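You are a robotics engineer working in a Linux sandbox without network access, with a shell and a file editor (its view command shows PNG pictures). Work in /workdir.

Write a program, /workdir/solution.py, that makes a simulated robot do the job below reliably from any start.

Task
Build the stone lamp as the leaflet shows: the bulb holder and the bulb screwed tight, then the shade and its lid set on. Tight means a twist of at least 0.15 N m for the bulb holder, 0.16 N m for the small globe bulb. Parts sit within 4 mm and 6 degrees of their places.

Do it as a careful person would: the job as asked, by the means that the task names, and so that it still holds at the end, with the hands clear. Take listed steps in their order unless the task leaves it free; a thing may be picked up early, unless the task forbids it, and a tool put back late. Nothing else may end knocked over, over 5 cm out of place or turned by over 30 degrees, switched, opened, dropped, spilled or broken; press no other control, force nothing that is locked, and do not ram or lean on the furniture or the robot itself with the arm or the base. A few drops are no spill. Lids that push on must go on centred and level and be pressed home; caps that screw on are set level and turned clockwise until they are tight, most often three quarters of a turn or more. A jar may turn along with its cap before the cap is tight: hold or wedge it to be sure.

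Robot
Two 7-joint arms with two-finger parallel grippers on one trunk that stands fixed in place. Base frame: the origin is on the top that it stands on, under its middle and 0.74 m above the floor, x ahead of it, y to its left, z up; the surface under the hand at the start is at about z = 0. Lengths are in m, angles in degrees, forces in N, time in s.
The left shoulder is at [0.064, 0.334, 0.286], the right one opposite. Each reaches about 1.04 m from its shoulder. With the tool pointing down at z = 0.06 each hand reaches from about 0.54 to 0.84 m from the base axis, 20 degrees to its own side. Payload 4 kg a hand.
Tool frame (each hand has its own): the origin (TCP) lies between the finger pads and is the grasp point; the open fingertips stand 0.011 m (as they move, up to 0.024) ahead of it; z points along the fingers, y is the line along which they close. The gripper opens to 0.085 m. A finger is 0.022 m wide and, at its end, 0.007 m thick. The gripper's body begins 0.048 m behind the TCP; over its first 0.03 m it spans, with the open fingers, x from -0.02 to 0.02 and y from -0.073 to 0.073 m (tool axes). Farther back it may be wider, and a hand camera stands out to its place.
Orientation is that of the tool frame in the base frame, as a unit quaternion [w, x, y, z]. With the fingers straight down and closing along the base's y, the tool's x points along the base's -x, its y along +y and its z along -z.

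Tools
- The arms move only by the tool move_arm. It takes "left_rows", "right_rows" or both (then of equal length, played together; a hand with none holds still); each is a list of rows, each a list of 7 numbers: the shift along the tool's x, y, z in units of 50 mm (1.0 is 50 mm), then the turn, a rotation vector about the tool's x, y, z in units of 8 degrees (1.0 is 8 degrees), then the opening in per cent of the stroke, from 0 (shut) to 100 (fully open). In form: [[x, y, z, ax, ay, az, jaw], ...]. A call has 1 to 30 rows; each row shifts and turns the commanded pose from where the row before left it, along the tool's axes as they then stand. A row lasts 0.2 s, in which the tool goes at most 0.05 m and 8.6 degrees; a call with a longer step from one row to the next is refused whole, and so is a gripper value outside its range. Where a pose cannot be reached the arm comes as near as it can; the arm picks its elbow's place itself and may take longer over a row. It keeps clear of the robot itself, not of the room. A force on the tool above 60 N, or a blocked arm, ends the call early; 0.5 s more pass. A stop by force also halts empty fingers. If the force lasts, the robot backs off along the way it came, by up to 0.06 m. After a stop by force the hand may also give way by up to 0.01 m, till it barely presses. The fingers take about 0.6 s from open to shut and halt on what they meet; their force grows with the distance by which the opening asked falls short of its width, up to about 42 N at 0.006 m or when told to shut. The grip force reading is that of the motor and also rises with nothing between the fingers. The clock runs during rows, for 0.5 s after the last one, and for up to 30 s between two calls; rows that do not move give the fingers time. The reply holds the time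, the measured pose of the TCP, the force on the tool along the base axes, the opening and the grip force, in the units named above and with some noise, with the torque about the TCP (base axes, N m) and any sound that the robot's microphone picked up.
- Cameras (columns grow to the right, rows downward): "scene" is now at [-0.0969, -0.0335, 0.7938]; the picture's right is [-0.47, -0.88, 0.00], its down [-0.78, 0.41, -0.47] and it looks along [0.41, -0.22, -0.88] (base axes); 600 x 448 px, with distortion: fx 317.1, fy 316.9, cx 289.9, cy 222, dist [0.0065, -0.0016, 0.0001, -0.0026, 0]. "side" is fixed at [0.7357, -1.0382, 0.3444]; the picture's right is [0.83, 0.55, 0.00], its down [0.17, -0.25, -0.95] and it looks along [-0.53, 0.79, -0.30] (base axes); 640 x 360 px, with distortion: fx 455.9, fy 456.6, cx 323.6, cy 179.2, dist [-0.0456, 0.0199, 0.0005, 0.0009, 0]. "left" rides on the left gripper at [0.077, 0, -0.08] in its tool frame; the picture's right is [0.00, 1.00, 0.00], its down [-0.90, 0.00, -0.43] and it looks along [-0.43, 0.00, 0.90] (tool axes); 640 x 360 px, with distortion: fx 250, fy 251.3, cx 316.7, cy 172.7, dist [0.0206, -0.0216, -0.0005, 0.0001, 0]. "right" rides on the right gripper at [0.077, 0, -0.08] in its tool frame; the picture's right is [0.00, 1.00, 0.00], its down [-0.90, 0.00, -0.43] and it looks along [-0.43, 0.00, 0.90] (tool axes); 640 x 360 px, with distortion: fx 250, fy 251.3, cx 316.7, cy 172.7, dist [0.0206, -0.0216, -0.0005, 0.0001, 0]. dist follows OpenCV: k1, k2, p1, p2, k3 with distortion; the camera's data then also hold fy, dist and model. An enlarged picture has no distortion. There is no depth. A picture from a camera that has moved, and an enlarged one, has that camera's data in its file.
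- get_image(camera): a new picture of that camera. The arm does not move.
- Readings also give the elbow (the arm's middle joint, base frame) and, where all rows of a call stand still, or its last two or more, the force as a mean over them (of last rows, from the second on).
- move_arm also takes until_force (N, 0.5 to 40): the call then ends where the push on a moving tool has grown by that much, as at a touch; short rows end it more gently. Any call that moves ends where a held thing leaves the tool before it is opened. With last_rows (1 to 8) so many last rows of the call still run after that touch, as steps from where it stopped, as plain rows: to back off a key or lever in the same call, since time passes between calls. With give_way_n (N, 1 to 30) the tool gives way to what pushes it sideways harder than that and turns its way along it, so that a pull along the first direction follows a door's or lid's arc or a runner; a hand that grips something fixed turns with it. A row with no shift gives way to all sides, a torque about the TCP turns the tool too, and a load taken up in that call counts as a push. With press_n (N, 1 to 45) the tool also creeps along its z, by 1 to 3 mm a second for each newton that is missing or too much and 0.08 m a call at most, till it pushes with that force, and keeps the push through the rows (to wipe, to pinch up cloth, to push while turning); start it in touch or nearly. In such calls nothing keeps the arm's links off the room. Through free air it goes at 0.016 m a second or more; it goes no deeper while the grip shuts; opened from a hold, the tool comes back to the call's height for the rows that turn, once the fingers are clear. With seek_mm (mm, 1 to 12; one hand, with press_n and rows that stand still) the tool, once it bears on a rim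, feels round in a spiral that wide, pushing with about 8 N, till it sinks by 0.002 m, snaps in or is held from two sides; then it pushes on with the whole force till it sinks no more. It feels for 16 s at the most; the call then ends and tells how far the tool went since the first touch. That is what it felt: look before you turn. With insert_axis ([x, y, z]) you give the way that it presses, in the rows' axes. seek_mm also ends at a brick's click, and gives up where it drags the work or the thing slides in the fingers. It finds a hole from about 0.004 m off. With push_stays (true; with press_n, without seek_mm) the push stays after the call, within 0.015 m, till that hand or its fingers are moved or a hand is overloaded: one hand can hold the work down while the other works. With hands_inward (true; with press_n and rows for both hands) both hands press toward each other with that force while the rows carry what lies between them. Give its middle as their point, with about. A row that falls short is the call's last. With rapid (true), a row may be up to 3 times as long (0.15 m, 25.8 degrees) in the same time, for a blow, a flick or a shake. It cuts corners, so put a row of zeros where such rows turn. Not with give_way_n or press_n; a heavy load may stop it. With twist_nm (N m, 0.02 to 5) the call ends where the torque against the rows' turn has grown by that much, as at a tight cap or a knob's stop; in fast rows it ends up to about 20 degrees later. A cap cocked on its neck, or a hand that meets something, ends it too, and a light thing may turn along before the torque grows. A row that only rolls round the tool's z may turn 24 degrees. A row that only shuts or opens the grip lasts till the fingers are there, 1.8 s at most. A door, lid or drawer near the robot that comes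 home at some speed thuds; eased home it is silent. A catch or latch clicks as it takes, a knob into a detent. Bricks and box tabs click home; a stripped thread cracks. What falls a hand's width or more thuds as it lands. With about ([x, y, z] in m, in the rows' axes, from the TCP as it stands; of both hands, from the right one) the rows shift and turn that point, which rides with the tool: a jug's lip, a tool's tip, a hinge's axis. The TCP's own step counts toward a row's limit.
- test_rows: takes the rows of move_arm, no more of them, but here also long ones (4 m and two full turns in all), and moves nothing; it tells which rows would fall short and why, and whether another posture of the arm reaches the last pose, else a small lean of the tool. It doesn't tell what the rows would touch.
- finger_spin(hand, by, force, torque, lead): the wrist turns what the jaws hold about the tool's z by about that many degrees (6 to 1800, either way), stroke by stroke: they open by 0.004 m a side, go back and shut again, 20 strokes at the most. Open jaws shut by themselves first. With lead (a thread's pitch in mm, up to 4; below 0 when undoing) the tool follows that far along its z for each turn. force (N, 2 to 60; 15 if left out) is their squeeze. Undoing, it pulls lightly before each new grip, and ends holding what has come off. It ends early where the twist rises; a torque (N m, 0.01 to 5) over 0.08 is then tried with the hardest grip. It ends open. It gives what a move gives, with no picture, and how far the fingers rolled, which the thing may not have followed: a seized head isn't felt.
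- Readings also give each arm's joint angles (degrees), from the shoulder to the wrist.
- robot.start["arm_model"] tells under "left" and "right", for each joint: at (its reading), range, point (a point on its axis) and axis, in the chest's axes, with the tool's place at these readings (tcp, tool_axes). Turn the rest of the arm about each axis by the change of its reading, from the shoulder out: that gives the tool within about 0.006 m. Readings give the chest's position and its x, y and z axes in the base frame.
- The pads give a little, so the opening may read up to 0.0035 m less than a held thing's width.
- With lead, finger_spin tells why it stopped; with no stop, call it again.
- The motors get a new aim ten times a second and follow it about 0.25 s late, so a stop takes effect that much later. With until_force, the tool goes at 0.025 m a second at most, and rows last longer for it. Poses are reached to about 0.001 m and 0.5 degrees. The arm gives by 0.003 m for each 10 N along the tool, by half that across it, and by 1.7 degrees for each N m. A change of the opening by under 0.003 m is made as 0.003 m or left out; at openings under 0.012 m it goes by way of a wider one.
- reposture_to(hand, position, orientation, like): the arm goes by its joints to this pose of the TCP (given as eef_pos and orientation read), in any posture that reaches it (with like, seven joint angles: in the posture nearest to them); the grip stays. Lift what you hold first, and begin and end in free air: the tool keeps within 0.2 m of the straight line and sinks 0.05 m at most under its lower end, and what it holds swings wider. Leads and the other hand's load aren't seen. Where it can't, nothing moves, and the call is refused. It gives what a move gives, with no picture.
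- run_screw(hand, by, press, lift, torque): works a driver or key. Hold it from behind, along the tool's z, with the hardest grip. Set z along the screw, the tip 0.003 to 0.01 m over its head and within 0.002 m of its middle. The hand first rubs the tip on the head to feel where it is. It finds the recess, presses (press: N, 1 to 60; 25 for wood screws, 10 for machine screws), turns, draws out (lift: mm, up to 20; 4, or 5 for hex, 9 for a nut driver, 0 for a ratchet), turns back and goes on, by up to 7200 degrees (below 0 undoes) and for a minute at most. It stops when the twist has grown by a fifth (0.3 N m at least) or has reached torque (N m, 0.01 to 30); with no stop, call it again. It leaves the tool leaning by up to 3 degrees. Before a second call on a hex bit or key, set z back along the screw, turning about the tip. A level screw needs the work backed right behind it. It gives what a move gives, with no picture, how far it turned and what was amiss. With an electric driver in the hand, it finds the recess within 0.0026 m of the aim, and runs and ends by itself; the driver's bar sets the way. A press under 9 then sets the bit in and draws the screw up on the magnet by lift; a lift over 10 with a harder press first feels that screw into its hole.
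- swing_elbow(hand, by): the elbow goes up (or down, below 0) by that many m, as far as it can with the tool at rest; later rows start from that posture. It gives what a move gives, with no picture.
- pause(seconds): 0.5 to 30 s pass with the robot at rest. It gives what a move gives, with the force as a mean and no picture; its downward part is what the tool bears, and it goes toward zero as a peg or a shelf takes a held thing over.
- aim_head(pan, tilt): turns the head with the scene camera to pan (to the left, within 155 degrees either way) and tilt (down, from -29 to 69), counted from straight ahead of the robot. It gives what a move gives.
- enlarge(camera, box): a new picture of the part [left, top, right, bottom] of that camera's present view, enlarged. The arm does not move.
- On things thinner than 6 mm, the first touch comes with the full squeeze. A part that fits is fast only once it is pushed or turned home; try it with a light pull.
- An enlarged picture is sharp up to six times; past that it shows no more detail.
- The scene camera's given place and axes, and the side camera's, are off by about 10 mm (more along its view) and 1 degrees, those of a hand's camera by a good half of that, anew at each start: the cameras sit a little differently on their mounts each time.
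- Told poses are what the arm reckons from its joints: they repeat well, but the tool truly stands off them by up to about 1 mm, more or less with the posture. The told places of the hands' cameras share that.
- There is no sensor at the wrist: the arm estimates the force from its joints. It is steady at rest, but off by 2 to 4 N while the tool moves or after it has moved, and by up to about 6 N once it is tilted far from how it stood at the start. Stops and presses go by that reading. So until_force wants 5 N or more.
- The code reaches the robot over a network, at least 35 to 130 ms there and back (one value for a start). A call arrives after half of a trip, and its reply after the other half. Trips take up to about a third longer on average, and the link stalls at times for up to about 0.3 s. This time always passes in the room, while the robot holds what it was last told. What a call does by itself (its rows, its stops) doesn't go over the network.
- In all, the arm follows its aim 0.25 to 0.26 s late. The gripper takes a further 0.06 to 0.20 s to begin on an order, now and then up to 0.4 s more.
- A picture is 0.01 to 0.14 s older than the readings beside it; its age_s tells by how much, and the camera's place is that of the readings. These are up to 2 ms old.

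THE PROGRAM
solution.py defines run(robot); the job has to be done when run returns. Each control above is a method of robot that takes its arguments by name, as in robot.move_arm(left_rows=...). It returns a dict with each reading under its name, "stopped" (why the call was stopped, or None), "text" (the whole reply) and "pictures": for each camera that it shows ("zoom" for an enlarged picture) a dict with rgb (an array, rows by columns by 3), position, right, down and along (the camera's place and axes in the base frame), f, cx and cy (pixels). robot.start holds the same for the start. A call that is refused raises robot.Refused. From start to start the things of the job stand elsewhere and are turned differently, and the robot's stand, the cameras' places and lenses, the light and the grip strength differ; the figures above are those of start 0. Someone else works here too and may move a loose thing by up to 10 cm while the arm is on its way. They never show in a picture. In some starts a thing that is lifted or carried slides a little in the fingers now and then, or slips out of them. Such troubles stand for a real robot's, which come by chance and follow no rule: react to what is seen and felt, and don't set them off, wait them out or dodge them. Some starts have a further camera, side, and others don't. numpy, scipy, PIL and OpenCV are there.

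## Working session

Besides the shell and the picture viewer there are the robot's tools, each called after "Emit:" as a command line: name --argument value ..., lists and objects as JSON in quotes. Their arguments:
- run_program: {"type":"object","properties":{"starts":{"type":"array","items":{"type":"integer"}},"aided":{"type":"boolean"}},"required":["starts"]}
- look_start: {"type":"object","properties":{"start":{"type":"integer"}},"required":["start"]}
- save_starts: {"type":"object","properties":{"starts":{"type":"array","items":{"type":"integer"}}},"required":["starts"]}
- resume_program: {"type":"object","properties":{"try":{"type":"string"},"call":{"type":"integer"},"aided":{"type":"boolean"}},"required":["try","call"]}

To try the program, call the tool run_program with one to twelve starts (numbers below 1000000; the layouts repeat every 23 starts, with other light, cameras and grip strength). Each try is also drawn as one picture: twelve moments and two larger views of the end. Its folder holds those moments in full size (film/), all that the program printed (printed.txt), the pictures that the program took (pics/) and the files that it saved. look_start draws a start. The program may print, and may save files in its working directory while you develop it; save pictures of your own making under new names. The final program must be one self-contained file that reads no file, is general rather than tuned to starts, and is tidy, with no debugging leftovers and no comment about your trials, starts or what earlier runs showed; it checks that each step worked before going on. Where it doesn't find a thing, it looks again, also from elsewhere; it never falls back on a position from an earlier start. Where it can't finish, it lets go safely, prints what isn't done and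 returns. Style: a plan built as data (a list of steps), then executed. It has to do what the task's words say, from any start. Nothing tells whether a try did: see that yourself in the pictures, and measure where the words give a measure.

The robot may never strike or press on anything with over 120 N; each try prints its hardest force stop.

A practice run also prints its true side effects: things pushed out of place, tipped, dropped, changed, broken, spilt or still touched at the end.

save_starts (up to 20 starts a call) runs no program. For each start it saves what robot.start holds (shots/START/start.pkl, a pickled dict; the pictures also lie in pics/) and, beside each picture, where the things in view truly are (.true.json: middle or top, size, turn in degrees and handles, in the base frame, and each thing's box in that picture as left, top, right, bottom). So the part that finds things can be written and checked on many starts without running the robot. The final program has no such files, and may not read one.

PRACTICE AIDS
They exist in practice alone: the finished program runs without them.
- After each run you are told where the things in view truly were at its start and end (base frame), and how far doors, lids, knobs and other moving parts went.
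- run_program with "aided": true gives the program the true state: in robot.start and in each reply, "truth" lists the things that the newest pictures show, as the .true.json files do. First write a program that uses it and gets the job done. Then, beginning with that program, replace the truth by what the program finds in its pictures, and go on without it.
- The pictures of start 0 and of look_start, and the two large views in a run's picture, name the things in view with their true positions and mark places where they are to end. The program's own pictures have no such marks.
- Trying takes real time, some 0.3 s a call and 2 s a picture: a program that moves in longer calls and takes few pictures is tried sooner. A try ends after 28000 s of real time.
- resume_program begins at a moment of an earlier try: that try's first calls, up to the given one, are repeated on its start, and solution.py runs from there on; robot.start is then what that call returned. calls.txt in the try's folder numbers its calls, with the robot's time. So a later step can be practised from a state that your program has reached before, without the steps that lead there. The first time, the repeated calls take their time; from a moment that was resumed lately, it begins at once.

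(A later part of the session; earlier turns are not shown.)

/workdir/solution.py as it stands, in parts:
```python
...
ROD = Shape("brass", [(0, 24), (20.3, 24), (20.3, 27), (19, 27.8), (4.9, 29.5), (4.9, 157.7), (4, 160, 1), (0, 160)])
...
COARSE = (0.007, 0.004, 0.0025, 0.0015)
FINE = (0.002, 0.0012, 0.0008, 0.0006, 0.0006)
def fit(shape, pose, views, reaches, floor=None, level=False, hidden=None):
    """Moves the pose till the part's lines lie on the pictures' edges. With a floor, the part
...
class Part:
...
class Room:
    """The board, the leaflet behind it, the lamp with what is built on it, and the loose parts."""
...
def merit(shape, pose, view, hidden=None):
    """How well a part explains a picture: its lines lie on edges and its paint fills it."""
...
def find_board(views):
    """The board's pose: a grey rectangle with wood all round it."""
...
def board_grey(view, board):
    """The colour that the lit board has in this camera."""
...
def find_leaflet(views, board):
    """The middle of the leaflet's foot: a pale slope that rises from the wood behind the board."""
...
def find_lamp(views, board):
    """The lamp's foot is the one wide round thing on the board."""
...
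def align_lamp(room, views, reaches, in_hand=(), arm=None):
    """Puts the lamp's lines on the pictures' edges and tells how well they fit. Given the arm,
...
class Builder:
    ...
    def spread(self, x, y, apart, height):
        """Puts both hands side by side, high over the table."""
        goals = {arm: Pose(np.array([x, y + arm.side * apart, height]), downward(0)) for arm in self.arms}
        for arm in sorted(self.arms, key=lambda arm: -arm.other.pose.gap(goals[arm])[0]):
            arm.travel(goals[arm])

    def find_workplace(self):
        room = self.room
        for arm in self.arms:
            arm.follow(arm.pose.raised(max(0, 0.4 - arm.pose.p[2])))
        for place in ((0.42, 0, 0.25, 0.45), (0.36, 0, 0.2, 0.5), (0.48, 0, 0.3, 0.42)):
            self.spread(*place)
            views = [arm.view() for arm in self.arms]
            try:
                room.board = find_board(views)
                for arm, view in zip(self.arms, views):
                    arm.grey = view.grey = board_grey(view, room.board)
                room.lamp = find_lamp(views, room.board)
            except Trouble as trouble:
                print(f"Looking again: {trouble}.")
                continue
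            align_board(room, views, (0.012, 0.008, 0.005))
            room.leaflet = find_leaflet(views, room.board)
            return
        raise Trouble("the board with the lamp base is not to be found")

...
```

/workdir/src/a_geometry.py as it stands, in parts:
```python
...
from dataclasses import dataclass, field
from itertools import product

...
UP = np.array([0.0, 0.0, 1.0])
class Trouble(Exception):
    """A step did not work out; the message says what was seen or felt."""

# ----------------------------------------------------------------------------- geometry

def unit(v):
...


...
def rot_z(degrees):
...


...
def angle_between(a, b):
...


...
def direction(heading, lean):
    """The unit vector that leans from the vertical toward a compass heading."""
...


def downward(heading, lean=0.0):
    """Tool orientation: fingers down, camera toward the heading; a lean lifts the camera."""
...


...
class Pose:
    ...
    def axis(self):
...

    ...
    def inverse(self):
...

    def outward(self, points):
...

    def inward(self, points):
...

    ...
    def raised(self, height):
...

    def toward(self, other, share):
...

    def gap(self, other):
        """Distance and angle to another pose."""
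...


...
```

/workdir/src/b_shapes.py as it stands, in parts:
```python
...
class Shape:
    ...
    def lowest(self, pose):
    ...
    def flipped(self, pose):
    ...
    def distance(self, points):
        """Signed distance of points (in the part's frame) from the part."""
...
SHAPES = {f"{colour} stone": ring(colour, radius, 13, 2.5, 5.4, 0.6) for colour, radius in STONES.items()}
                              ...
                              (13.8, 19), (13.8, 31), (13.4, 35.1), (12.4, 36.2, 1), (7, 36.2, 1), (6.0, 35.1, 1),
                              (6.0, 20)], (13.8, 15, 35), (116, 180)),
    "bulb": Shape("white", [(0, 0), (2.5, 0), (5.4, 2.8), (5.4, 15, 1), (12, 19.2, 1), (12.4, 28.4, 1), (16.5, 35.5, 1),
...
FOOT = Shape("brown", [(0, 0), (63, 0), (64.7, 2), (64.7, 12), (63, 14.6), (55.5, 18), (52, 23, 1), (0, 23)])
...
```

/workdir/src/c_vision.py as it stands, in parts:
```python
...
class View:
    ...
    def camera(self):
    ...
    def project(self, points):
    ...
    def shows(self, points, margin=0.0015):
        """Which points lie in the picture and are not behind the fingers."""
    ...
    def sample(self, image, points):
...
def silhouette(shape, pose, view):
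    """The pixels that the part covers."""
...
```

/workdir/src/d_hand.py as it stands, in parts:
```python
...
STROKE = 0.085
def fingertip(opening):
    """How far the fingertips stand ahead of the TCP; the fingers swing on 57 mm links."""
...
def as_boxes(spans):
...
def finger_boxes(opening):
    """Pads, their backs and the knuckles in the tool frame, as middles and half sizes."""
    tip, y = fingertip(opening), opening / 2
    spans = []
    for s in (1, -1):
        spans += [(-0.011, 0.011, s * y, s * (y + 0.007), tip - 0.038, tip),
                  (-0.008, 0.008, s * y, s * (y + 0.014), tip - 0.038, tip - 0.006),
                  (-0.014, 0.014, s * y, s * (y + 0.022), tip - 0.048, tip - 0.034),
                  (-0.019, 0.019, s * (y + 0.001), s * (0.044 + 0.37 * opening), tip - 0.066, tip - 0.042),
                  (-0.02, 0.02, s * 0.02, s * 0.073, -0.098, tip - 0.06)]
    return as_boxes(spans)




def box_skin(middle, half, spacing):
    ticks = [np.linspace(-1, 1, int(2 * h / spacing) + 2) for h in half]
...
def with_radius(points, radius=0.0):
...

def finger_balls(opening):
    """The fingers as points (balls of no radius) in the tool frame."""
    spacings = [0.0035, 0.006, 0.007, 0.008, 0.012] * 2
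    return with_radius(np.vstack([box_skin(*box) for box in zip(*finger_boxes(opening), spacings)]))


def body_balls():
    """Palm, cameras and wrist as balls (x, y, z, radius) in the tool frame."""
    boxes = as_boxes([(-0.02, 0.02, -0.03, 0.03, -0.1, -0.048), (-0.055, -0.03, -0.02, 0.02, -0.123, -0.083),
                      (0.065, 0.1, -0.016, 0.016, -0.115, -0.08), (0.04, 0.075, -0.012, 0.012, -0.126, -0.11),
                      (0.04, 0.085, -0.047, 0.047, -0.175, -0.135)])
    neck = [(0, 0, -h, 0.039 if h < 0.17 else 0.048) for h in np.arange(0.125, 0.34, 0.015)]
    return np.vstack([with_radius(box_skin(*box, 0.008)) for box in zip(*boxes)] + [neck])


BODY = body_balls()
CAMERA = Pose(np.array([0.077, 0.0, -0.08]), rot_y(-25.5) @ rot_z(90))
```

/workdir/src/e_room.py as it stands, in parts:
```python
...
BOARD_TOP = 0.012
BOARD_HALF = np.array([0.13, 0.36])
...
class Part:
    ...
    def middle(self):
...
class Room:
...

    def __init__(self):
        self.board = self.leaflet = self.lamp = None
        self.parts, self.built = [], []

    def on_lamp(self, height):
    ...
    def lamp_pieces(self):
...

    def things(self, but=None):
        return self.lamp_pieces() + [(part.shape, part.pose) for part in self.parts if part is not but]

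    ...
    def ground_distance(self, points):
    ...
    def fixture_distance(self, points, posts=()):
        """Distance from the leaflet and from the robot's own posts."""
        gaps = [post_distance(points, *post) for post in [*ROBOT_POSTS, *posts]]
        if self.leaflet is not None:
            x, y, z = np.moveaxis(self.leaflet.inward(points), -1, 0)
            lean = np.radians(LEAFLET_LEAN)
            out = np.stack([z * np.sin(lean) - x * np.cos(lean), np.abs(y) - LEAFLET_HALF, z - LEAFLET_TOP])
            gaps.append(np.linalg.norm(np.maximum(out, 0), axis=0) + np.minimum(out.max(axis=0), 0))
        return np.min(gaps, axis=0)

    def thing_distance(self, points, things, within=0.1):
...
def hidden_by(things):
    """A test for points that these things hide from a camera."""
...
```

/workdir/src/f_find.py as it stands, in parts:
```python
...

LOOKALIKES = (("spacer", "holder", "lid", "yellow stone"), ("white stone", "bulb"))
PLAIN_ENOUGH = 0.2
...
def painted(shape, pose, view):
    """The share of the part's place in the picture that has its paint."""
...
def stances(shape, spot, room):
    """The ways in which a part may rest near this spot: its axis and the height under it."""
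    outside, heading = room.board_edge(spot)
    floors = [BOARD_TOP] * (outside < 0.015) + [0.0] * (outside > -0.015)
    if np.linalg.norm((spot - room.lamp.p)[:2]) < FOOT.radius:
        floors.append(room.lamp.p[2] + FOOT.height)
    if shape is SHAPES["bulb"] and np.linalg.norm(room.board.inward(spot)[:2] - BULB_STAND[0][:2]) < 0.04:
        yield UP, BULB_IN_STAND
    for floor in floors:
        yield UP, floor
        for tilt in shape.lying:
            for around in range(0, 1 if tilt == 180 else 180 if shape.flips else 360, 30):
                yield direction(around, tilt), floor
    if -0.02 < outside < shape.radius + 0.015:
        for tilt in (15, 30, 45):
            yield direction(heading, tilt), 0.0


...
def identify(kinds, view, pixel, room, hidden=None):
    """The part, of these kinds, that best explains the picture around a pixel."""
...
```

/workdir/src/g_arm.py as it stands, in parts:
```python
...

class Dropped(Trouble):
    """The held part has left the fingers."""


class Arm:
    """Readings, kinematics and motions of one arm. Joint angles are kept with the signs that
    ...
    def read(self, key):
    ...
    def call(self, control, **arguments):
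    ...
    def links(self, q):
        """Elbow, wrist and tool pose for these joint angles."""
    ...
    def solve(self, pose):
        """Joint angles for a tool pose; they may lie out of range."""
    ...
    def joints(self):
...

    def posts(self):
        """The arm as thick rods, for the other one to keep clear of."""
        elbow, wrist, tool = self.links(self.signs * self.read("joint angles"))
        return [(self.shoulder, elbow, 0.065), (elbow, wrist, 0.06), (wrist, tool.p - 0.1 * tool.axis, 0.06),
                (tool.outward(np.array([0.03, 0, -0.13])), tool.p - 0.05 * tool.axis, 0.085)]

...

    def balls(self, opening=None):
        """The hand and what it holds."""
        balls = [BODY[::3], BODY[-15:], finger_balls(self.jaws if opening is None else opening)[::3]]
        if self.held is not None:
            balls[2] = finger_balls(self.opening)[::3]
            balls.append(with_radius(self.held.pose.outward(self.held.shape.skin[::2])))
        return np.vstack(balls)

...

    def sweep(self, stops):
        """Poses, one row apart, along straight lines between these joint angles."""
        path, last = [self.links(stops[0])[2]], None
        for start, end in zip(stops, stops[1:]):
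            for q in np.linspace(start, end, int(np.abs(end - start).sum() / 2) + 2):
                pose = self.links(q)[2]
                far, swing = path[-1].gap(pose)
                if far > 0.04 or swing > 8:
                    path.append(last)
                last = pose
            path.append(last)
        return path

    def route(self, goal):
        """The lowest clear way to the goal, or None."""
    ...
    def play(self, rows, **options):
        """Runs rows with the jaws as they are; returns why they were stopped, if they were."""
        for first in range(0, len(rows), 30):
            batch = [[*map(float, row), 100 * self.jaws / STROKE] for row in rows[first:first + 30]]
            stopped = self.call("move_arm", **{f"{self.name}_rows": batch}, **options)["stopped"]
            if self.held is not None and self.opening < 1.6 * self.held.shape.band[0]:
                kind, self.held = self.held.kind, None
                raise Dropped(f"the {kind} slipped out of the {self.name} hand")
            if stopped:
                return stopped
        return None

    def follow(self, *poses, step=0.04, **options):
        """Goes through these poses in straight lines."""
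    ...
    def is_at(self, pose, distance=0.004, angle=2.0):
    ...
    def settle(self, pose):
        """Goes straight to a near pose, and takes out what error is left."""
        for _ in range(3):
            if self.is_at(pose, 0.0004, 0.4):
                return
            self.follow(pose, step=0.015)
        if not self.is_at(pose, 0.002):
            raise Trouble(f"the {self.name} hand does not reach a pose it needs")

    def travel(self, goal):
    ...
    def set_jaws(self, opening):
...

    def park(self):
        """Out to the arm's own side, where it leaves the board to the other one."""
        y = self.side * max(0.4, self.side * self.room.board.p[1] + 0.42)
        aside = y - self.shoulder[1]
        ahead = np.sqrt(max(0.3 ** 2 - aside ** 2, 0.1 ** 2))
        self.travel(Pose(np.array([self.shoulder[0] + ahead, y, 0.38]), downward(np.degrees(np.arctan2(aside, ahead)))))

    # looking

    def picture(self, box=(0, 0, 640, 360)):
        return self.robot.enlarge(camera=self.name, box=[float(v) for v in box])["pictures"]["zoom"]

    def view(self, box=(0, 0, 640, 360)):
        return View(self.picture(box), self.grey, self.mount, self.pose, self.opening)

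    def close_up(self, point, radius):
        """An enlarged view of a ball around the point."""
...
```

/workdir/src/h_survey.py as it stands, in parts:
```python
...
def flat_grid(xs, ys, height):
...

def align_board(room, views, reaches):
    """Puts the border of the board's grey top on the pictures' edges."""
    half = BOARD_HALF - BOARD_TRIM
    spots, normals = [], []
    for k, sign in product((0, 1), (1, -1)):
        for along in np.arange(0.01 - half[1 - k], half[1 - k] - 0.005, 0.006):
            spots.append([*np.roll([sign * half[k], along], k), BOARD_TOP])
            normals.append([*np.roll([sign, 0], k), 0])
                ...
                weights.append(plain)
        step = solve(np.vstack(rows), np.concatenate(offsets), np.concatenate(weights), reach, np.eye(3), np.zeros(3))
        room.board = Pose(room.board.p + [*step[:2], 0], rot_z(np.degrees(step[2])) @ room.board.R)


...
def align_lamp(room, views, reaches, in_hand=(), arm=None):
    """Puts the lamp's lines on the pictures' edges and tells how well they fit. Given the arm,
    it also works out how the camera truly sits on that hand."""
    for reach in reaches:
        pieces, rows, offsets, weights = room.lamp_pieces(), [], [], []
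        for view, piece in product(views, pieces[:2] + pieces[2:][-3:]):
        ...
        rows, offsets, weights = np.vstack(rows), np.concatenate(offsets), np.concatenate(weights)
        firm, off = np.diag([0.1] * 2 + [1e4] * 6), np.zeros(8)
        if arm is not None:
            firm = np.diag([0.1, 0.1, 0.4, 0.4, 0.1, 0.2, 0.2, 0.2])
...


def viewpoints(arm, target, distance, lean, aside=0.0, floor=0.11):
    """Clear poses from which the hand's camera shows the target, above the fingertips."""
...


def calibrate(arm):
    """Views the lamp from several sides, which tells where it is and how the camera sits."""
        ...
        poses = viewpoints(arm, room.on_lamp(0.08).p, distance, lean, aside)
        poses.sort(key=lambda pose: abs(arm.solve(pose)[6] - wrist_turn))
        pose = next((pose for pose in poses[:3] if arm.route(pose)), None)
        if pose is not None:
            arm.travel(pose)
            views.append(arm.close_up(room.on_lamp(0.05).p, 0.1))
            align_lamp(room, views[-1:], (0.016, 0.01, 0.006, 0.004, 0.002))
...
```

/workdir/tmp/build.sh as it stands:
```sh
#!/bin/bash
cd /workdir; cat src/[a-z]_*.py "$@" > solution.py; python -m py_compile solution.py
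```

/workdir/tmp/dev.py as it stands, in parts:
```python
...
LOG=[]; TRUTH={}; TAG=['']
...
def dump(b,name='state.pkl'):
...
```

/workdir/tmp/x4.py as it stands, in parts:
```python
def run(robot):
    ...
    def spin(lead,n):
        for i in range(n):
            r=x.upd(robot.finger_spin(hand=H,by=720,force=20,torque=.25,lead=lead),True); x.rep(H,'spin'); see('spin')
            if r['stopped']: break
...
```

```bash
cd /workdir && python3 - <<'E'
s=open('src/b_shapes.py').read()
s=s.replace("(13.8, 15, 35), (116, 180))","(13.8, 15, 35), (116,))")
open('src/b_shapes.py','w').write(s)
s=open('src/f_find.py').read()
s=s.replace("range(0, 1 if tilt == 180 else 180 if shape.flips else 360, 30)","range(0, 180 if shape.flips else 360, 30)")
open('src/f_find.py','w').write(s)
s=open('src/a_geometry.py').read()
s=s.replace("from itertools import product","from functools import lru_cache\nfrom itertools import product")
open('src/a_geometry.py','w').write(s)
s=open('src/d_hand.py').read()
s=s.replace("return as_boxes(spans)\n\n\n\n\n","return as_boxes(spans)\n\n\n")
s=s.replace('''def finger_balls(opening):
    """The fingers as points (balls of no radius) in the tool frame."""
    spacings = [0.0035, 0.006, 0.007, 0.008, 0.012] * 2
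    return with_radius(np.vstack([box_skin(*box) for box in zip(*finger_boxes(opening), spacings)]))
''','''@lru_cache(maxsize=64)
def finger_balls(opening):
    """The fingers as small balls (x, y, z, radius) in the tool frame."""
    pieces = zip(*finger_boxes(opening), [0.0035, 0.006, 0.007, 0.008, 0.012] * 2, [0, 0, 0.001, 0.002, 0.003] * 2)
    return np.vstack([with_radius(box_skin(middle, half, spacing), pad) for middle, half, spacing, pad in pieces])
''')
s=s.replace('''    """Palm, cameras and wrist as balls (x, y, z, radius) in the tool frame."""''','''    """Palm, cameras and wrist in the same form."""''')
s=s.replace("with_radius(box_skin(*box, 0.008))","with_radius(box_skin(*box, 0.008), 0.003)").replace("0.039 if h < 0.17 else 0.048","0.042 if h < 0.17 else 0.051")
open('src/d_hand.py','w').write(s)

s=open('src/e_room.py').read()
s=s.replace('''        self.parts, self.built = [], []
''','''        self.parts, self.built, self.to_build = [], [], []
''').replace("def __init__(self):\n        self.board","def __init__(self):\n        self.board")
s=s.replace('''    def things(self, but=None):''','''    def lamp_top(self):
        return max(pose.p[2] + shape.height for shape, pose in self.lamp_pieces())

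    def loose(self, kind):
        return [part for part in self.parts if part.kind == kind]

    def missing(self, kind):
        return self.to_build.count(kind) - len(self.loose(kind))

    def note(self, part):
        """Takes a part just seen into the list, in place of older sightings of it."""
        self.parts = [old for old in self.parts if old.shape.distance(old.pose.inward(part.middle)) > 0.007]
        if self.missing(part.kind) <= 0:
            self.parts.remove(min(self.loose(part.kind), key=lambda old: old.score))
        self.parts.append(part)

    def things(self, but=None):''')
s=s.replace("np.minimum(out.max(axis=0), 0))","np.minimum(out.max(axis=0), 0) - 0.008)")
open('src/e_room.py','w').write(s)

s=open('src/g_arm.py').read()
s=s.replace('''    def posts(self):
        """The arm as thick rods, for the other one to keep clear of."""
        elbow, wrist, tool = self.links(self.signs * self.read("joint angles"))
''','''    def posts(self, parked=False):
        """The arm as thick rods, for the other one to keep clear of."""
        elbow, wrist, tool = self.links(self.solve(self.berth()) if parked else self.signs * self.read("joint angles"))
''')
a=s.index('    def balls(self'); b=s.index('    def sweep(')
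s=s[:a]+'''    def balls(self):
        """The hand, roughly, and what it holds."""
        balls = [BODY[::3], BODY[-15:], finger_balls(round(self.opening, 3))[::3]]
        if self.held is not None:
            balls.append(with_radius(self.held.pose.outward(self.held.shape.skin[::2])))
        return np.vstack(balls)

    def gaps(self, poses, balls, things, parked=False):
        """For each ball of the arm at these poses: its gap to the ground, and to anything else."""
        spots = []
        for pose in poses:
            elbow, wrist, _ = self.links(self.solve(pose))
            spots += [np.column_stack([pose.outward(balls[:, :3]), balls[:, 3]]),
                      with_radius(np.linspace(elbow, wrist, 6), 0.05)]
        points, radii = np.vstack(spots)[:, :3], np.vstack(spots)[:, 3]
        rest = np.minimum(self.room.fixture_distance(points, self.other.posts(parked)),
                          self.room.thing_distance(points, things))
        return self.room.ground_distance(points) - radii, rest - radii

    def clearance(self, poses, balls):
        return float(np.min(self.gaps(poses, balls, self.room.things())))

'''+s[b:]
a=s.index('    def park(self'); b=s.index('    # looking')
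s=s[:a]+'''    def berth(self):
        """A pose out at the arm's own side, where it leaves the board to the other one."""
        y = self.side * max(0.4, self.side * self.room.board.p[1] + 0.42)
        aside = y - self.shoulder[1]
        ahead = np.sqrt(max(0.3 ** 2 - aside ** 2, 0.1 ** 2))
        return Pose(np.array([self.shoulder[0] + ahead, y, 0.38]), downward(np.degrees(np.arctan2(aside, ahead))))

    def park(self):
        self.travel(self.berth())

'''+s[b:]
open('src/g_arm.py','w').write(s)

s=open('src/h_survey.py').read()
a=s.index('def viewpoints('); b=s.index('def calibrate(')
s=s[:a]+'''def viewpoints(arm, target, distance, lean, aside=0.0):
    """Poses in reach from which the hand's camera shows the target, above the fingertips."""
    offset = CAMERA.outward(distance * unit(np.array([np.tan(np.radians(aside)), -0.15, 1])))
    poses = [Pose(target - R @ offset, R) for R in (downward(heading, lean) for heading in range(0, 360, 15))]
    return [pose for pose in poses if arm.slack(pose) > 3]


def go_to_any(arm, poses):
    """Goes to the first of these poses that is well clear, and tells whether there was one."""
    for pose in poses:
        if pose.p[2] > 0.13 and arm.clearance([pose], arm.balls()) > 0.03 and arm.route(pose):
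            arm.travel(pose)
            return True
    return False


'''+s[b:]
s=s.replace('''        poses.sort(key=lambda pose: abs(arm.solve(pose)[6] - wrist_turn))
        pose = next((pose for pose in poses[:3] if arm.route(pose)), None)
        if pose is not None:
            arm.travel(pose)
''','''        if go_to_any(arm, sorted(poses, key=lambda pose: abs(arm.solve(pose)[6] - wrist_turn))):
''')
s=s.replace('''def align_board(room, views, reaches):
    """Puts the border of the board's grey top on the pictures' edges."""''','''def align_board(room, views, reaches, turning=True):
    """Puts the border of the board's grey top on the pictures' edges."""''')
s=s.replace('''        step = solve(np.vstack(rows), np.concatenate(offsets), np.concatenate(weights), reach, np.eye(3), np.zeros(3))
''','''        firm = np.diag([1, 1, 0.2 if turning else 1e3])
        step = solve(np.vstack(rows), np.concatenate(offsets), np.concatenate(weights), reach, firm, np.zeros(3))
''')
s=s.replace('''    it also works out how the camera truly sits on that hand."""
    for reach in reaches:''','''    it also works out how the camera truly sits on that hand."""
    before = room.lamp.p[:2]
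    for reach in reaches:''')
s=s.replace('''        firm, off = np.diag([0.1] * 2 + [1e4] * 6), np.zeros(8)
''','''        firm, off = np.diag([1.0] * 2 + [1e4] * 6), np.zeros(8)
        if reaches[0] < 0.005:
            off[:2] = room.lamp.p[:2] - before
''')
open('src/h_survey.py','w').write(s)
E
cat > src/i_scan.py <<'E'
# ----------------------------------------------------------------------------- the loose parts

def in_sight(arm, view, point):
    """Whether neither the robot nor the leaflet stands between the camera and the point."""
    ray = np.linspace(point + 0.01 * unit(view.camera.p - point), view.camera.p, 40)
    return arm.room.fixture_distance(ray, arm.other.posts() + arm.posts()[:1]).min() > 0


def examine(arm, kind, point):
    """Looks closely at what may be a part of this kind; notes and returns what it is, or None."""
    room = arm.room
    view = arm.close_up(point, 0.6 * SHAPES[kind].size + 0.008)
    kinds = [k for k in next((group for group in LOOKALIKES if kind in group), [kind]) if k in room.to_build]
    others = [(shape, pose) for shape, pose in room.things() if shape.distance(pose.inward(point)) > 0.007]
    part = identify(kinds, view, view.project(point), room, hidden_by(others))
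    if part.score < PLAIN_ENOUGH:
        return None
    room.note(part)
    return part


def forget_gone(arm, view):
    """Strikes out the parts whose places are in plain view and empty."""
    room = arm.room
    for part in list(room.parts):
        skin = part.pose.outward(part.shape.skin[::7])
        seen = view.shows(skin, 0.004) & ~hidden_by(room.things(but=part))(view, skin)
        if seen.all() and in_sight(arm, view, part.middle) and painted(part.shape, part.pose, view) < 0.15:
            room.parts.remove(part)


def unexplained(view, paint, room, grid):
    """The paint at these points, apart from what belongs to known things."""
    known = np.any([silhouette(shape, pose, view) for shape, pose in room.things()], axis=0)
    known = cv2.dilate(known.astype(np.float32), np.ones((5, 5)))
    return view.sample(view.paint(paint) * (1 - known), grid)


def scan(arm):
    """Brings the list of loose parts up to date with all that the hand's camera shows from here."""
    room, view, cell = arm.room, arm.view(), 0.003
    forget_gone(arm, view)
    grid = room.board.outward(flat_grid(*(np.arange(-half, half, cell) for half in BOARD_HALF + 0.35), 0.02))
    far = np.linalg.norm(flat_grid(*[np.arange(-16, 17) * cell] * 2, 0), axis=-1)
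    wanted = [kind for kind in SHAPES if room.missing(kind) > 0]
    seen = view.shows(grid) & (np.linalg.norm(grid - view.camera.p, axis=-1) < 0.7) if wanted else None
    for kind in sorted(wanted, key=lambda kind: -SHAPES[kind].size):
        shape, looks = SHAPES[kind], 0
        unseen = cv2.dilate(1 - seen.astype(np.uint8), (far < 0.7 * shape.radius).astype(np.uint8))
        kernel = np.where(far < shape.radius, 1 / np.sum(far < shape.radius), 0)
        halo = (far > shape.radius + 0.006) & (far < shape.radius + 0.016)
        kernel -= (1 if shape.paint == "white" else 0.3) * halo / halo.sum()
        untried = unseen == 0
        for _ in range(15):
            if room.missing(kind) <= 0 or looks > room.to_build.count(kind) + 2:
                break
            paint = unexplained(view, shape.paint, room, grid) * seen
            scores = cv2.filter2D(paint, -1, kernel) * untried
            if scores.max() < 0.25:
                break
            point = grid[np.unravel_index(scores.argmax(), scores.shape)]
            untried &= np.linalg.norm(grid - point, axis=-1) > shape.radius + 0.005
            for _ in range(3):
                weights = paint * (np.linalg.norm(grid - point, axis=-1) < 0.55 * shape.size) + 1e-9
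                point = np.tensordot(weights, grid) / weights.sum()
            if in_sight(arm, view, point):
                looks += 1
                examine(arm, kind, point)
    return view


E
cat > src/j_plan.py <<'E'
# ----------------------------------------------------------------------------- choosing a grip

LEANS = (0, 15, -15, 28, -28, 45, -45, 60, -60, 75, -75, 90, -90)
ROLLS = range(0, 360, 15)
HOVER = 0.06


@dataclass(frozen=True)
class Put:
    """Brings a part down on the lamp. Its underside meets the lamp at the height entry and rests
    at seat, both counted from the lamp's underside. A ring may slide the last bit by itself."""
    kind: str
    entry: float
    seat: float
    ring: bool = False

    def __str__(self):
        return f"put the {self.kind} on"


@dataclass(frozen=True)
class Screw:
    """Turns the topmost part, of this pitch, till it is tight with its underside at seat."""
    kind: str
    pitch: float
    seat: float

    def __str__(self):
        return f"screw the {self.kind} tight"


@dataclass
class Pick:
    arm: Arm
    part: Part
    tool: Pose
    held: Pose
    opening: float
    cost: float

    @property
    def hover(self):
        return self.tool.shifted(-HOVER * self.tool.axis)


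def tool_pose(place, roll, held):
    """Where the tool is when the part that it holds like this is at the place."""
    return place @ Pose(np.zeros(3), rot_z(roll)) @ held.inverse()


def hand_balls(*openings):
    return np.vstack([BODY] + [finger_balls(round(min(opening, STROKE), 4)) for opening in openings])


@lru_cache(maxsize=None)
def grips(kind, lean):
    """Where the part's origin may lie in the tool frame when its axis leans so between the
    pads, and a cost that is low for a long and central line of contact; cheapest first."""
    shape, R = SHAPES[kind], downward(0, lean).T
    radius, low, high = shape.band
    tip = fingertip(2 * radius)
    middles = np.array([(x, 0, tip + z) for x in np.arange(-8, 9) * 0.0015 for z in np.arange(-0.026, 0.01, 0.001)])
    line = middles[:, None] + np.linspace(-0.5, 0.5, 30)[:, None] * (high - low) * R[:, 2]
    on_pad = np.all([(np.abs(shifted[..., 0]) < 0.0095) & (np.abs(shifted[..., 2] - tip + 0.017) < 0.017)
                     for shifted in (line - 0.002 * R[:, 0], line + 0.002 * R[:, 0])], axis=0)
    length = on_pad.mean(axis=1) * (high - low)
    aside = np.abs((line[..., 0] * on_pad).sum(axis=1)) / np.maximum(on_pad.sum(axis=1), 1)
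    costs = 0.003 / np.maximum(length, 1e-6) + 30 * aside + 3 * np.abs(middles[:, 2] - tip + 0.008)
    origins, balls = middles - R[:, 2] * (low + high) / 2, hand_balls(2 * radius + 0.006)
    balls = balls[balls[:, 2] > -0.1]
    usable = [k for k in np.argsort(costs) if length[k] > 0.002
              and (shape.distance((balls[:, :3] - origins[k]) @ R) - balls[:, 3]).min() > 0.002]
    return origins[usable], costs[usable]


def release_height(room, step, held):
    """How low the hand can bring a part that it holds like this before it meets the lamp."""
    width = 2 * SHAPES[step.kind].band[0]
    balls = hand_balls(width, width + 0.01)
    points = held.inward(balls[:, :3]) + room.lamp.p
    near = np.hypot(*(points - room.lamp.p)[:, :2].T) < FOOT.radius + balls[:, 3]
    heights = np.arange(step.seat, room.lamp_top() - room.lamp.p[2] + 0.004, 0.002)
    gaps = room.thing_distance(points[near] + heights[:, None, None] * UP, room.lamp_pieces(), 0.06) - balls[near, 3]
    blocked = np.flatnonzero(gaps.min(axis=1) < 0.0005)
    return heights[blocked[-1]] + 0.002 if len(blocked) else step.seat


def lookout(room, step, roll, held):
    """The pose short of the lamp from which the camera shows both the lamp's top and the part."""
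    back = rot_z(roll) @ [-SHAPES[step.kind].radius - 0.02, 0, 0]
    return tool_pose(Pose(np.append(room.lamp.p[:2], room.lamp_top() + 0.022) + back), roll, held)


def strain(arm, poses):
    """A cost for working near the joints' limits; infinite beyond them."""
    slack = min(arm.slack(pose) for pose in poses)
    return np.inf if slack < 1.5 else 0.02 * max(0, 15 - slack)


def plan_entry(arm, step, held, near=None):
    """The cost, roll and release height for bringing the part on; the cost is infinite if it can't be."""
    room, shape = arm.room, SHAPES[step.kind]
    release = release_height(room, step, held)
    if release > (step.entry - shape.height - 0.002 if step.ring else step.seat):
        return np.inf, 0, release
    options = []
    for roll in ROLLS:
        poses = [lookout(room, step, roll, held)]
        poses += [tool_pose(room.on_lamp(z), roll, held) for z in np.linspace(room.lamp_top(), release, 3)]
        swing = 0 if near is None else abs(arm.solve(poses[0])[6] - near)
        options.append((strain(arm, poses) + 0.0007 * swing, roll, poses))
    balls, loose = hand_balls(2 * shape.radius + 0.01)[::2], room.things()[len(room.lamp_pieces()):]
    for cost, roll, poses in sorted(options, key=lambda option: option[0]):
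        if cost == np.inf or np.min(arm.gaps(poses, balls, loose, parked=True)) > 0.012:
            return cost + 8 * (release - step.seat), roll, release
    return np.inf, 0, release


def rough_picks(arms, part, step, shunned):
    """For each way to face the part, the best grip that keeps the fingertips off the ground."""
    shape, room = part.shape, arms[0].room
    width = 2 * shape.band[0]
    tips = np.vstack([middle + half * np.array(list(product((-1, 0, 1), (-1, 1), (1,))))
                      for opening in (width, width + 0.012) for middle, half in zip(*finger_boxes(opening))
                      if middle[2] + half[2] > 0])
    places = [part.pose, shape.flipped(part.pose)] if shape.flips else [part.pose]
    for place, lean, roll in product(places, LEANS, ROLLS):
        R = place.R @ downward(roll, lean)
        slant = angle_between(R[:, 2], -UP)
        origins, costs = grips(part.kind, lean) if slant < 63 else ((), ())
        if not len(origins):
            continue
        spots = place.p + (tips - origins[:, None]) @ R.T
        free = np.flatnonzero(room.ground_distance(spots).min(axis=1) > 0.0012)
        if not len(free):
            continue
        held = Pose(origins[free[0]], downward(0, lean).T)
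        tool = tool_pose(place, roll, held)
        cost = costs[free[0]] + 0.012 * abs(lean - (28 if step.ring else 0)) + 0.015 * max(0, slant - 30)
        for arm in arms:
            pick = Pick(arm, part, tool, held, width, cost)
            pick.cost += strain(arm, [tool, pick.hover, tool.raised(HOVER)]) + 0.0005 * arm.pose.gap(tool)[1]
            pick.cost += sum(1.0 for old in shunned if old.arm is arm and old.tool.gap(tool)[0] < 0.03
                             and old.tool.gap(tool)[1] < 25)
            if pick.cost < np.inf:
                yield pick


def plan_pick(arms, part, step, shunned):
    """The best way to take the part, with a view to bringing it on; None if there is none."""
    best, entries, room = None, {}, arms[0].room
    for pick in sorted(rough_picks(arms, part, step, shunned), key=lambda pick: pick.cost):
        if best is not None and pick.cost >= best.cost:
            break
        poses, width = [pick.tool, pick.tool.toward(pick.hover, 0.4), pick.hover, pick.tool.raised(0.025)], pick.opening
        for spare, extra in ((0.014, 0), (0.008, 0.2)):
            ground, rest = pick.arm.gaps(poses, hand_balls(width, width + spare), room.things(but=part), parked=True)
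            if ground.min() > 0.0005 and rest.min() > 0.0015:
                break
        else:
            continue
        key = pick.arm.name, *np.round([*pick.held.p / 0.002, pick.held.axis[0] * 50])
        if key not in entries:
            entries[key] = min(plan_entry(pick.arm, step, pick.held)[0], 4)
        pick.opening = width + spare
        pick.cost += extra + 40 * max(0, 0.012 - rest.min()) + entries[key]
        if best is None or pick.cost < best.cost:
            best = pick
    return best


def plan_rest(arm):
    """A tool pose that sets the held part down in the open, as near as can be to how it rests."""
    room, held = arm.room, arm.held
    lean = np.degrees(np.arctan2(held.pose.axis[0], -held.pose.axis[2]))
    stable = (75, -75) if held.kind == "bulb" else (0,)
    slants = sorted(range(-45, 46, 5), key=lambda slant: min(abs(slant - lean - tilt) for tilt in stable))
    spots = room.board.outward(flat_grid(*(np.arange(0.04 - half, half - 0.035, 0.02) for half in BOARD_HALF), BOARD_TOP))
    spots = spots.reshape(-1, 3)
    space = np.minimum(room.thing_distance(spots, room.things()), room.ground_distance(spots + 0.02 * UP) * 10 - 0.1)
    worth = np.minimum(space, held.shape.size / 2 + 0.04) - 0.05 * np.abs(spots[:, 1])
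    balls = hand_balls(arm.opening, arm.opening + 0.01)
    for slant, spot, heading in product(slants[:7:2], spots[np.argsort(-worth)[:12]], range(0, 360, 30)):
        tool = Pose(np.zeros(3), downward(heading, slant))
        place = tool @ held.pose
        tool = tool.shifted(spot - [*held.shape.middle(place)[:2], held.shape.lowest(place)])
        tool = tool.raised(max(0.0, BOARD_TOP + 0.001 - tool.outward(finger_balls(0.03)[:, :3])[:, 2].min()))
        if strain(arm, [tool, tool.raised(HOVER)]) < np.inf:
            ground, rest = arm.gaps([tool], balls, room.things())
            if ground.min() > -0.002 and rest.min() > 0.008:
                return tool
    return None


E
```

```text
(no output)
```

```bash
cd /workdir && cat > src/k_job.py <<'E'
# ----------------------------------------------------------------------------- the job

STACK = ("green stone", "spacer", "red stone", "spacer", "blue stone", "spacer", "yellow stone", "spacer",
         "purple stone", "spacer", "white stone")
STACK_SEATS = 0.0295 + np.cumsum([0] + [0.009 if kind == "spacer" else 0.013 for kind in STACK[:-1]])
PLAN = [Put(kind, ROD.height, float(seat), ring=True) for kind, seat in zip(STACK, STACK_SEATS)] + [
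    Put("holder", entry=ROD.height, seat=0.156),
    Screw("holder", pitch=0.001, seat=0.1523),
    Put("bulb", entry=0.1885, seat=0.179),
    Screw("bulb", pitch=0.0023, seat=0.172),
    Put("shade", entry=0.163, seat=0.155),
    Put("lid", entry=0.233, seat=0.226),
]
ATTEMPTS = 7
TOUCH = 7.0
SPIN_TWIST, FINAL_TWIST = 0.25, 0.35


class Builder:
    def __init__(self, robot):
        self.robot, self.room, readings = robot, Room(), dict(robot.start)
        self.room.to_build = [step.kind for step in PLAN if isinstance(step, Put)]
        self.arms = [Arm(robot, readings, self.room, name) for name in ("left", "right")]
        self.arms[0].other, self.arms[1].other = self.arms[::-1]
        self.busy = self.arms[0]

    def use(self, arm):
        """Clears the way for this arm."""
        arm.other.park()
        self.busy = arm
        return arm

    # getting to know the table

    def spread(self, x, y, apart, height):
        """Puts both hands side by side, high over the table."""
        goals = {arm: Pose(np.array([x, y + arm.side * apart, height]), downward(0)) for arm in self.arms}
        for arm in sorted(self.arms, key=lambda arm: -arm.other.pose.gap(goals[arm])[0]):
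            arm.travel(goals[arm])

    def find_workplace(self):
        room = self.room
        for arm in self.arms:
            arm.follow(arm.pose.raised(max(0, 0.4 - arm.pose.p[2])))
        for place in ((0.42, 0, 0.25, 0.45), (0.36, 0, 0.2, 0.5), (0.48, 0, 0.3, 0.42)):
            self.spread(*place)
            views = [arm.view() for arm in self.arms]
            try:
                room.board = find_board(views)
                for arm, view in zip(self.arms, views):
                    arm.grey = view.grey = board_grey(view, room.board)
                room.lamp = find_lamp(views, room.board)
            except Trouble as trouble:
                print(f"Looking again: {trouble}.")
                continue
            align_board(room, views, (0.012, 0.008, 0.005))
            room.leaflet = find_leaflet(views, room.board)
            return
        raise Trouble("the board with the lamp base is not to be found")

    def survey(self):
        room = self.room
        self.find_workplace()
        for arm in self.arms:
            calibrate(self.use(arm))
        self.spread(room.board.p[0] + 0.09, room.board.p[1], 0.22, 0.38)
        align_board(room, [arm.view() for arm in self.arms], (0.008, 0.005, 0.003))
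        for arm in self.arms:
            scan(arm)

    def search(self, kind):
        """Looks over the table, from one place after another, till a part of this kind is known."""
        room = self.room
        spots = [(0, -0.25), (0, 0.25), (0, 0), (-0.15, -0.45), (-0.15, 0.45), (0.15, -0.5), (0.15, 0.5), (-0.2, 0)]
        spots.sort(key=lambda spot: np.linalg.norm(room.board.outward(np.append(spot, 0)) - self.busy.pose.p))
        for heading, spot in product((0, 120, 240), spots):
            if room.loose(kind):
                return
            target = room.board.outward(np.append(spot, 0))
            for arm in sorted(self.arms, key=lambda arm: np.linalg.norm(arm.shoulder - target)):
                poses = sorted(viewpoints(arm, target, 0.38, 10), key=lambda pose: -pose.R[:, 0] @ direction(heading, 90))
                if poses and go_to_any(self.use(arm), poses):
                    scan(arm)
                    break
        if not room.loose(kind):
            raise Lost(f"the {kind} is nowhere to be seen")

    # taking a part

    def choose(self, step, shunned):
        """The pick to go for: of like parts, the one with the most space round it is tried first."""
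        room, picks = self.room, []
        self.search(step.kind)
        for part in sorted(room.loose(step.kind), key=lambda part: -room.thing_distance(part.middle[None], room.things(but=part))[0]):
            picks += filter(None, [plan_pick(self.arms, part, step, shunned)])
            if picks and picks[-1].cost < 3:
                break
        if not picks:
            room.parts = [part for part in room.parts if part.kind != step.kind]
            raise Trouble(f"no hand can get at the {step.kind}")
        return min(picks, key=lambda pick: pick.cost)

    def aim(self, step, shunned):
        """Hovers over a part, looks at it from there, and returns a pick that starts from there."""
        room, pick = self.room, self.choose(step, shunned)
        for _ in range(6):
            arm = self.use(pick.arm)
            shunned.append(pick)
            arm.jaws = pick.opening
            arm.travel(pick.hover)
            shunned.pop()
            align_board(room, [scan(arm)], (0.005, 0.003), turning=False)
            part = examine(arm, step.kind, pick.part.middle) if pick.part in room.parts else None
            if pick.part in room.parts and part is None:
                room.parts.remove(pick.part)
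                scan(arm)
            pick = plan_pick([arm], part, step, shunned) if part and part.kind == step.kind else None
            if pick is None or pick.cost > 3:
                pick = self.choose(step, shunned)
            if pick.part is part and pick.arm is arm and arm.is_at(pick.hover, 0.04, 35):
                return pick
        raise Trouble(f"the {step.kind} is not where it was seen")

    def fetch(self, step, shunned):
        pick = self.aim(step, shunned)
        arm, width = pick.arm, 2 * pick.part.shape.band[0]
        shunned.append(pick)
        arm.jaws = pick.opening
        near = pick.tool.toward(pick.hover, 0.6)
        arm.follow(near, step=0.02)
        arm.settle(near)
        self.room.parts.remove(pick.part)
        if arm.follow(pick.tool, step=0.005, until_force=TOUCH) and not arm.is_at(pick.tool, 0.001):
            raise Trouble(f"the fingers met something on the way to the {step.kind}")
        arm.settle(pick.tool)
        arm.set_jaws(0)
        if not -0.0045 < arm.opening - width < 0.002:
            raise Trouble(f"the jaws closed to {1000 * arm.opening:.0f} mm, which is not the {step.kind}'s width")
        arm.held = Part(step.kind, pick.held)
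        arm.follow(arm.pose.raised(HOVER), step=0.02)
        shunned.pop()
        return arm

    # bringing it on

    def check_grip(self, arm):
        """Measures how the part now sits between the fingers."""
        held, tool = arm.held, arm.pose
        place = tool @ held.pose
        view = arm.close_up(held.shape.middle(place), held.shape.size / 2 + 0.006)
        trials = [fit(held.shape, start, view, reaches, square_to=[tool.R[:, 1]])
                  for start, reaches in ((place, FINE), (place, COARSE + FINE), (place.raised(-0.006), COARSE + FINE))]
        place = max(trials, key=lambda pose: merit(held.shape, pose, view))
        if merit(held.shape, place, view) < 0.12:
            raise Trouble(f"the {held.kind} does not sit in the fingers as it was taken")
        held.pose = tool.inverse() @ place

    def sight_lamp(self, arm):
        """Corrects the lamp's place from here; if it isn't there, finds it anew and returns False."""
        room = self.room
        in_hand = [(arm.held.shape, arm.pose @ arm.held.pose)] if arm.held else []
        top = np.append(room.lamp.p[:2], room.lamp_top() - 0.015)
        if align_lamp(room, [arm.close_up(top, 0.04)], (0.003, 0.002, 0.0012, 0.001), in_hand) > 0.12:
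            return True
        go_to_any(arm, sorted(viewpoints(arm, room.lamp.p, 0.42, -10), key=lambda pose: arm.pose.gap(pose)[1]))
        views = [arm.view()]
        room.lamp = find_lamp(views, room.board)
        align_lamp(room, views, (0.012, 0.008, 0.005, 0.003))
        align_lamp(room, [arm.close_up(room.on_lamp(0.08).p, 0.1)], (0.006, 0.004, 0.002, 0.0012))
        return False

    def line_up(self, arm, step):
        """Brings the held part beside the lamp's top and measures both; returns roll and release height."""
        room = self.room
        for _ in range(4):
            cost, roll, release = plan_entry(arm, step, arm.held.pose, near=arm.joints()[6])
            if cost == np.inf:
                raise Trouble(f"the {arm.name} hand cannot bring the {step.kind} on as it holds it")
            arm.travel(lookout(room, step, roll, arm.held.pose))
            planned = arm.held.pose
            self.check_grip(arm)
            if self.sight_lamp(arm) and planned.gap(arm.held.pose)[0] < 0.003 and planned.gap(arm.held.pose)[1] < 5:
                return roll, release
        raise Trouble(f"the {step.kind} and the lamp do not stay where they are seen")

    def bring_on(self, arm, step):
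        room, held = self.room, arm.held
        roll, release = self.line_up(arm, step)

        def height():
            return (arm.pose @ held.pose).p[2] - room.lamp.p[2]

        def lower_to(z, pace):
            return arm.follow(arm.pose.raised(z - height()), step=pace, until_force=TOUCH)

        above = tool_pose(room.on_lamp(room.lamp_top() - room.lamp.p[2] + 0.006), roll, held.pose)
        arm.follow(above.raised(0.016), above, step=0.02)
        arm.settle(above)
        deepest = release + 0.001 if step.ring else step.seat - 0.004
        caught = step.entry - (0.005 if step.ring else (step.entry - step.seat) / 2)
        if lower_to(deepest, 0.004) and height() > caught:
            arm.play([np.zeros(6)] * 10, press_n=8, seek_mm=4, insert_axis=(arm.pose.R.T @ -UP).tolist())
            if height() > caught:
                raise Trouble(f"the {step.kind} does not go on")
            if height() > deepest:
                lower_to(deepest, 0.004)
        if not step.ring:
            arm.follow(arm.pose.raised(0.001))
        self.let_go(arm)

    def let_go(self, arm):
        """Opens the fingers a little and lifts them clear of the lamp or the table."""
        arm.held = None
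        arm.set_jaws(max(arm.opening, 0.01) + 0.011)
        self.rise(arm)

    def rise(self, arm):
        points = arm.pose.outward(arm.balls()[:, :3])
        by_lamp = np.hypot(*(points - self.room.lamp.p)[:, :2].T).min() < 0.035
        top = self.room.lamp_top() + 0.04 if by_lamp else 0.1
        arm.follow(arm.pose.raised(max(0.02, top - points[:, 2].min())), step=0.02)

    def free_hand(self, arm):
        """After a mishap: sets down what the hand still holds, and takes it up into free air."""
        try:
            if arm.held is not None:
                self.rise(arm)
                tool = plan_rest(arm)
                if tool is not None:
                    arm.travel(tool.raised(HOVER))
                    arm.follow(tool.raised(-0.002), step=0.005, until_force=TOUCH)
        except Trouble as trouble:
            print(f"While setting it down: {trouble}.")
        self.let_go(arm)

    def is_seated(self, arm, kind, seat, within):
        """Whether a look from the side shows the part level at this height on the lamp."""
        room, shape = self.room, SHAPES[kind]
        place = room.on_lamp(seat)
        target = shape.middle(place)
        poses = sorted(viewpoints(arm, target, 0.2, -20), key=lambda pose: arm.pose.gap(pose)[1])
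        for first in (0, 6):
            go_to_any(arm, poses[first:])
            view = arm.close_up(target, shape.size / 2 + 0.012)
            hidden = hidden_by([piece for piece in room.lamp_pieces() if piece[0] is not shape or kind == "spacer"])
            pose = fit(shape, place, view, COARSE[1:] + FINE, hidden=hidden)
            far = np.linalg.norm(shape.middle(pose) - target)
            if merit(shape, pose, view, hidden) > 0.12 and far < within and pose.tilt < 6:
                return True
        return False

    def put(self, step):
        room, shunned = self.room, []
        for _ in range(ATTEMPTS):
            taken = False
            try:
                arm = self.fetch(step, shunned)
                taken = True
                self.bring_on(arm, step)
            except Lost:
                raise
            except Trouble as trouble:
                print(f"Trying again to {step}: {trouble}.")
                self.free_hand(self.busy)
                scan(self.busy)
            if taken and room.missing(step.kind) > 0 and self.is_seated(self.busy, step.kind, step.seat, 0.004):
                room.built.append((step.kind, step.seat))
                room.to_build.remove(step.kind)
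                return
        raise Trouble("it did not work in several attempts")

    # screwing

    def grip_from_above(self, kind):
        """Takes the lamp's topmost part with the tool on its axis and the wrist at mid-travel."""
        room, shape = self.room, SHAPES[kind]
        height = room.built[-1][1] + shape.band[1] - 0.002 + fingertip(2 * shape.band[0])
        options = []
        for arm, heading in product(self.arms, ROLLS):
            tool = Pose(room.on_lamp(height).p, downward(heading))
            cost = strain(arm, [tool, tool.raised(HOVER)]) + 0.002 * abs(arm.solve(tool)[6]) + 0.1 * (arm is not self.busy)
            options.append((cost, arm, tool))
        cost, arm, tool = min(options, key=lambda option: option[0])
        if cost == np.inf:
            raise Trouble(f"no hand gets straight over the {kind}")
        self.use(arm).jaws = 2 * shape.band[0] + 0.014
        for _ in range(3):
            arm.travel(Pose(room.on_lamp(height + HOVER).p, tool.R))
            if self.sight_lamp(arm):
                break
        tool = Pose(room.on_lamp(height).p, tool.R)
        arm.settle(tool.raised(0.035))
        if arm.follow(tool, step=0.005, until_force=TOUCH) and not arm.is_at(tool, 0.002):
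            raise Trouble(f"the fingers met something on the way to the {kind}")
        arm.settle(tool)
        return arm

    def pinch_up(self, arm, kind):
        """Turns on in small steps with a firm grip; tells whether the twist rose as at a hard stop."""
        idle = arm.twist()
        arm.set_jaws(0)
        if abs(arm.opening - 2 * SHAPES[kind].band[0]) > 0.005:
            raise Trouble(f"the {kind} is not between the fingers")
        tight = False
        for _ in range(20):
            arm.play([[0, 0, 0, 0, 0, 0.1]])
            tight = abs(arm.twist() - idle) >= FINAL_TWIST
            if tight:
                break
        arm.set_jaws(2 * SHAPES[kind].band[0] + 0.012)
        return tight

    def screw(self, step):
        room = self.room
        for _ in range(3):
            try:
                arm = self.grip_from_above(step.kind)
                tight = False
                for _ in range(5):
                    reply = arm.call("finger_spin", hand=arm.name, by=720, force=20, torque=SPIN_TWIST, lead=1000 * step.pitch)
                    arm.jaws = arm.opening
                    tight = bool(reply["stopped"]) and self.pinch_up(arm, step.kind)
                    if tight:
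                        break
                self.rise(arm)
                if tight and self.is_seated(arm, step.kind, step.seat, 0.003):
                    room.built[-1] = step.kind, step.seat
                    return
                print(f"Trying again to {step}: it is not {'down on its seat' if tight else 'tight'}.")
            except Trouble as trouble:
                print(f"Trying again to {step}: {trouble}.")
                self.free_hand(self.busy)
        raise Trouble("it did not work in several attempts")

    def withdraw(self):
        """Leaves both hands empty and away from the lamp."""
        for arm in sorted(self.arms, key=lambda arm: arm is not self.busy):
            try:
                if arm.held is not None:
                    self.free_hand(arm)
                if self.room.lamp is not None:
                    arm.park()
            except (Trouble, self.robot.Refused) as trouble:
                print(f"The {arm.name} hand stays where it is: {trouble}.")


def run(robot):
    builder = Builder(robot)
    actions = {Put: builder.put, Screw: builder.screw}
    remaining = list(PLAN)
    try:
        builder.survey()
        while remaining:
            actions[type(remaining[0])](remaining[0])
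            print(f"Done: {remaining.pop(0)}.")
    except (Trouble, robot.Refused) as trouble:
        print(f"Stopped: {trouble}. Not done: {'; '.join(map(str, remaining))}.")
    finally:
        builder.withdraw()
E
python3 - <<'E'
s=open('/workdir/src/g_arm.py').read()
s=s.replace('''class Dropped(Trouble):
    """The held part has left the fingers."""


''','')
s=s.replace("raise Dropped(","raise Trouble(")
s=s.replace('''    def berth(self):''','''    def twist(self):
        """The torque about the vertical, read at rest."""
        self.call("pause", seconds=0.5)
        return float(self.read("torque")[2])

    def berth(self):''')
open('/workdir/src/g_arm.py','w').write(s)
s=open('/workdir/src/a_geometry.py').read()
s=s.replace('''# ----------------------------------------------------------------------------- geometry''','''class Lost(Trouble):
    """A part is not to be found anywhere."""


# ----------------------------------------------------------------------------- geometry''')
open('/workdir/src/a_geometry.py','w').write(s)
E
cat > tmp/x6.py <<'E'
def run(robot):
    b=Builder(robot); room=b.room
    try:
        t0=time.process_time(); b.survey()
        print('cpu',round(time.process_time()-t0),'t',b.arms[0].readings['t'],'pics',len(LOG),'missing',[k for k in SHAPES if room.missing(k)])
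        print(' '.join(f"{p.kind[:3]}{p.score*100:.0f}" for p in room.parts))
    finally: dump(b)
E
tmp/build.sh tmp/dev.py tmp/x6.py && wc -l solution.py
```

```text
1712 solution.py
```

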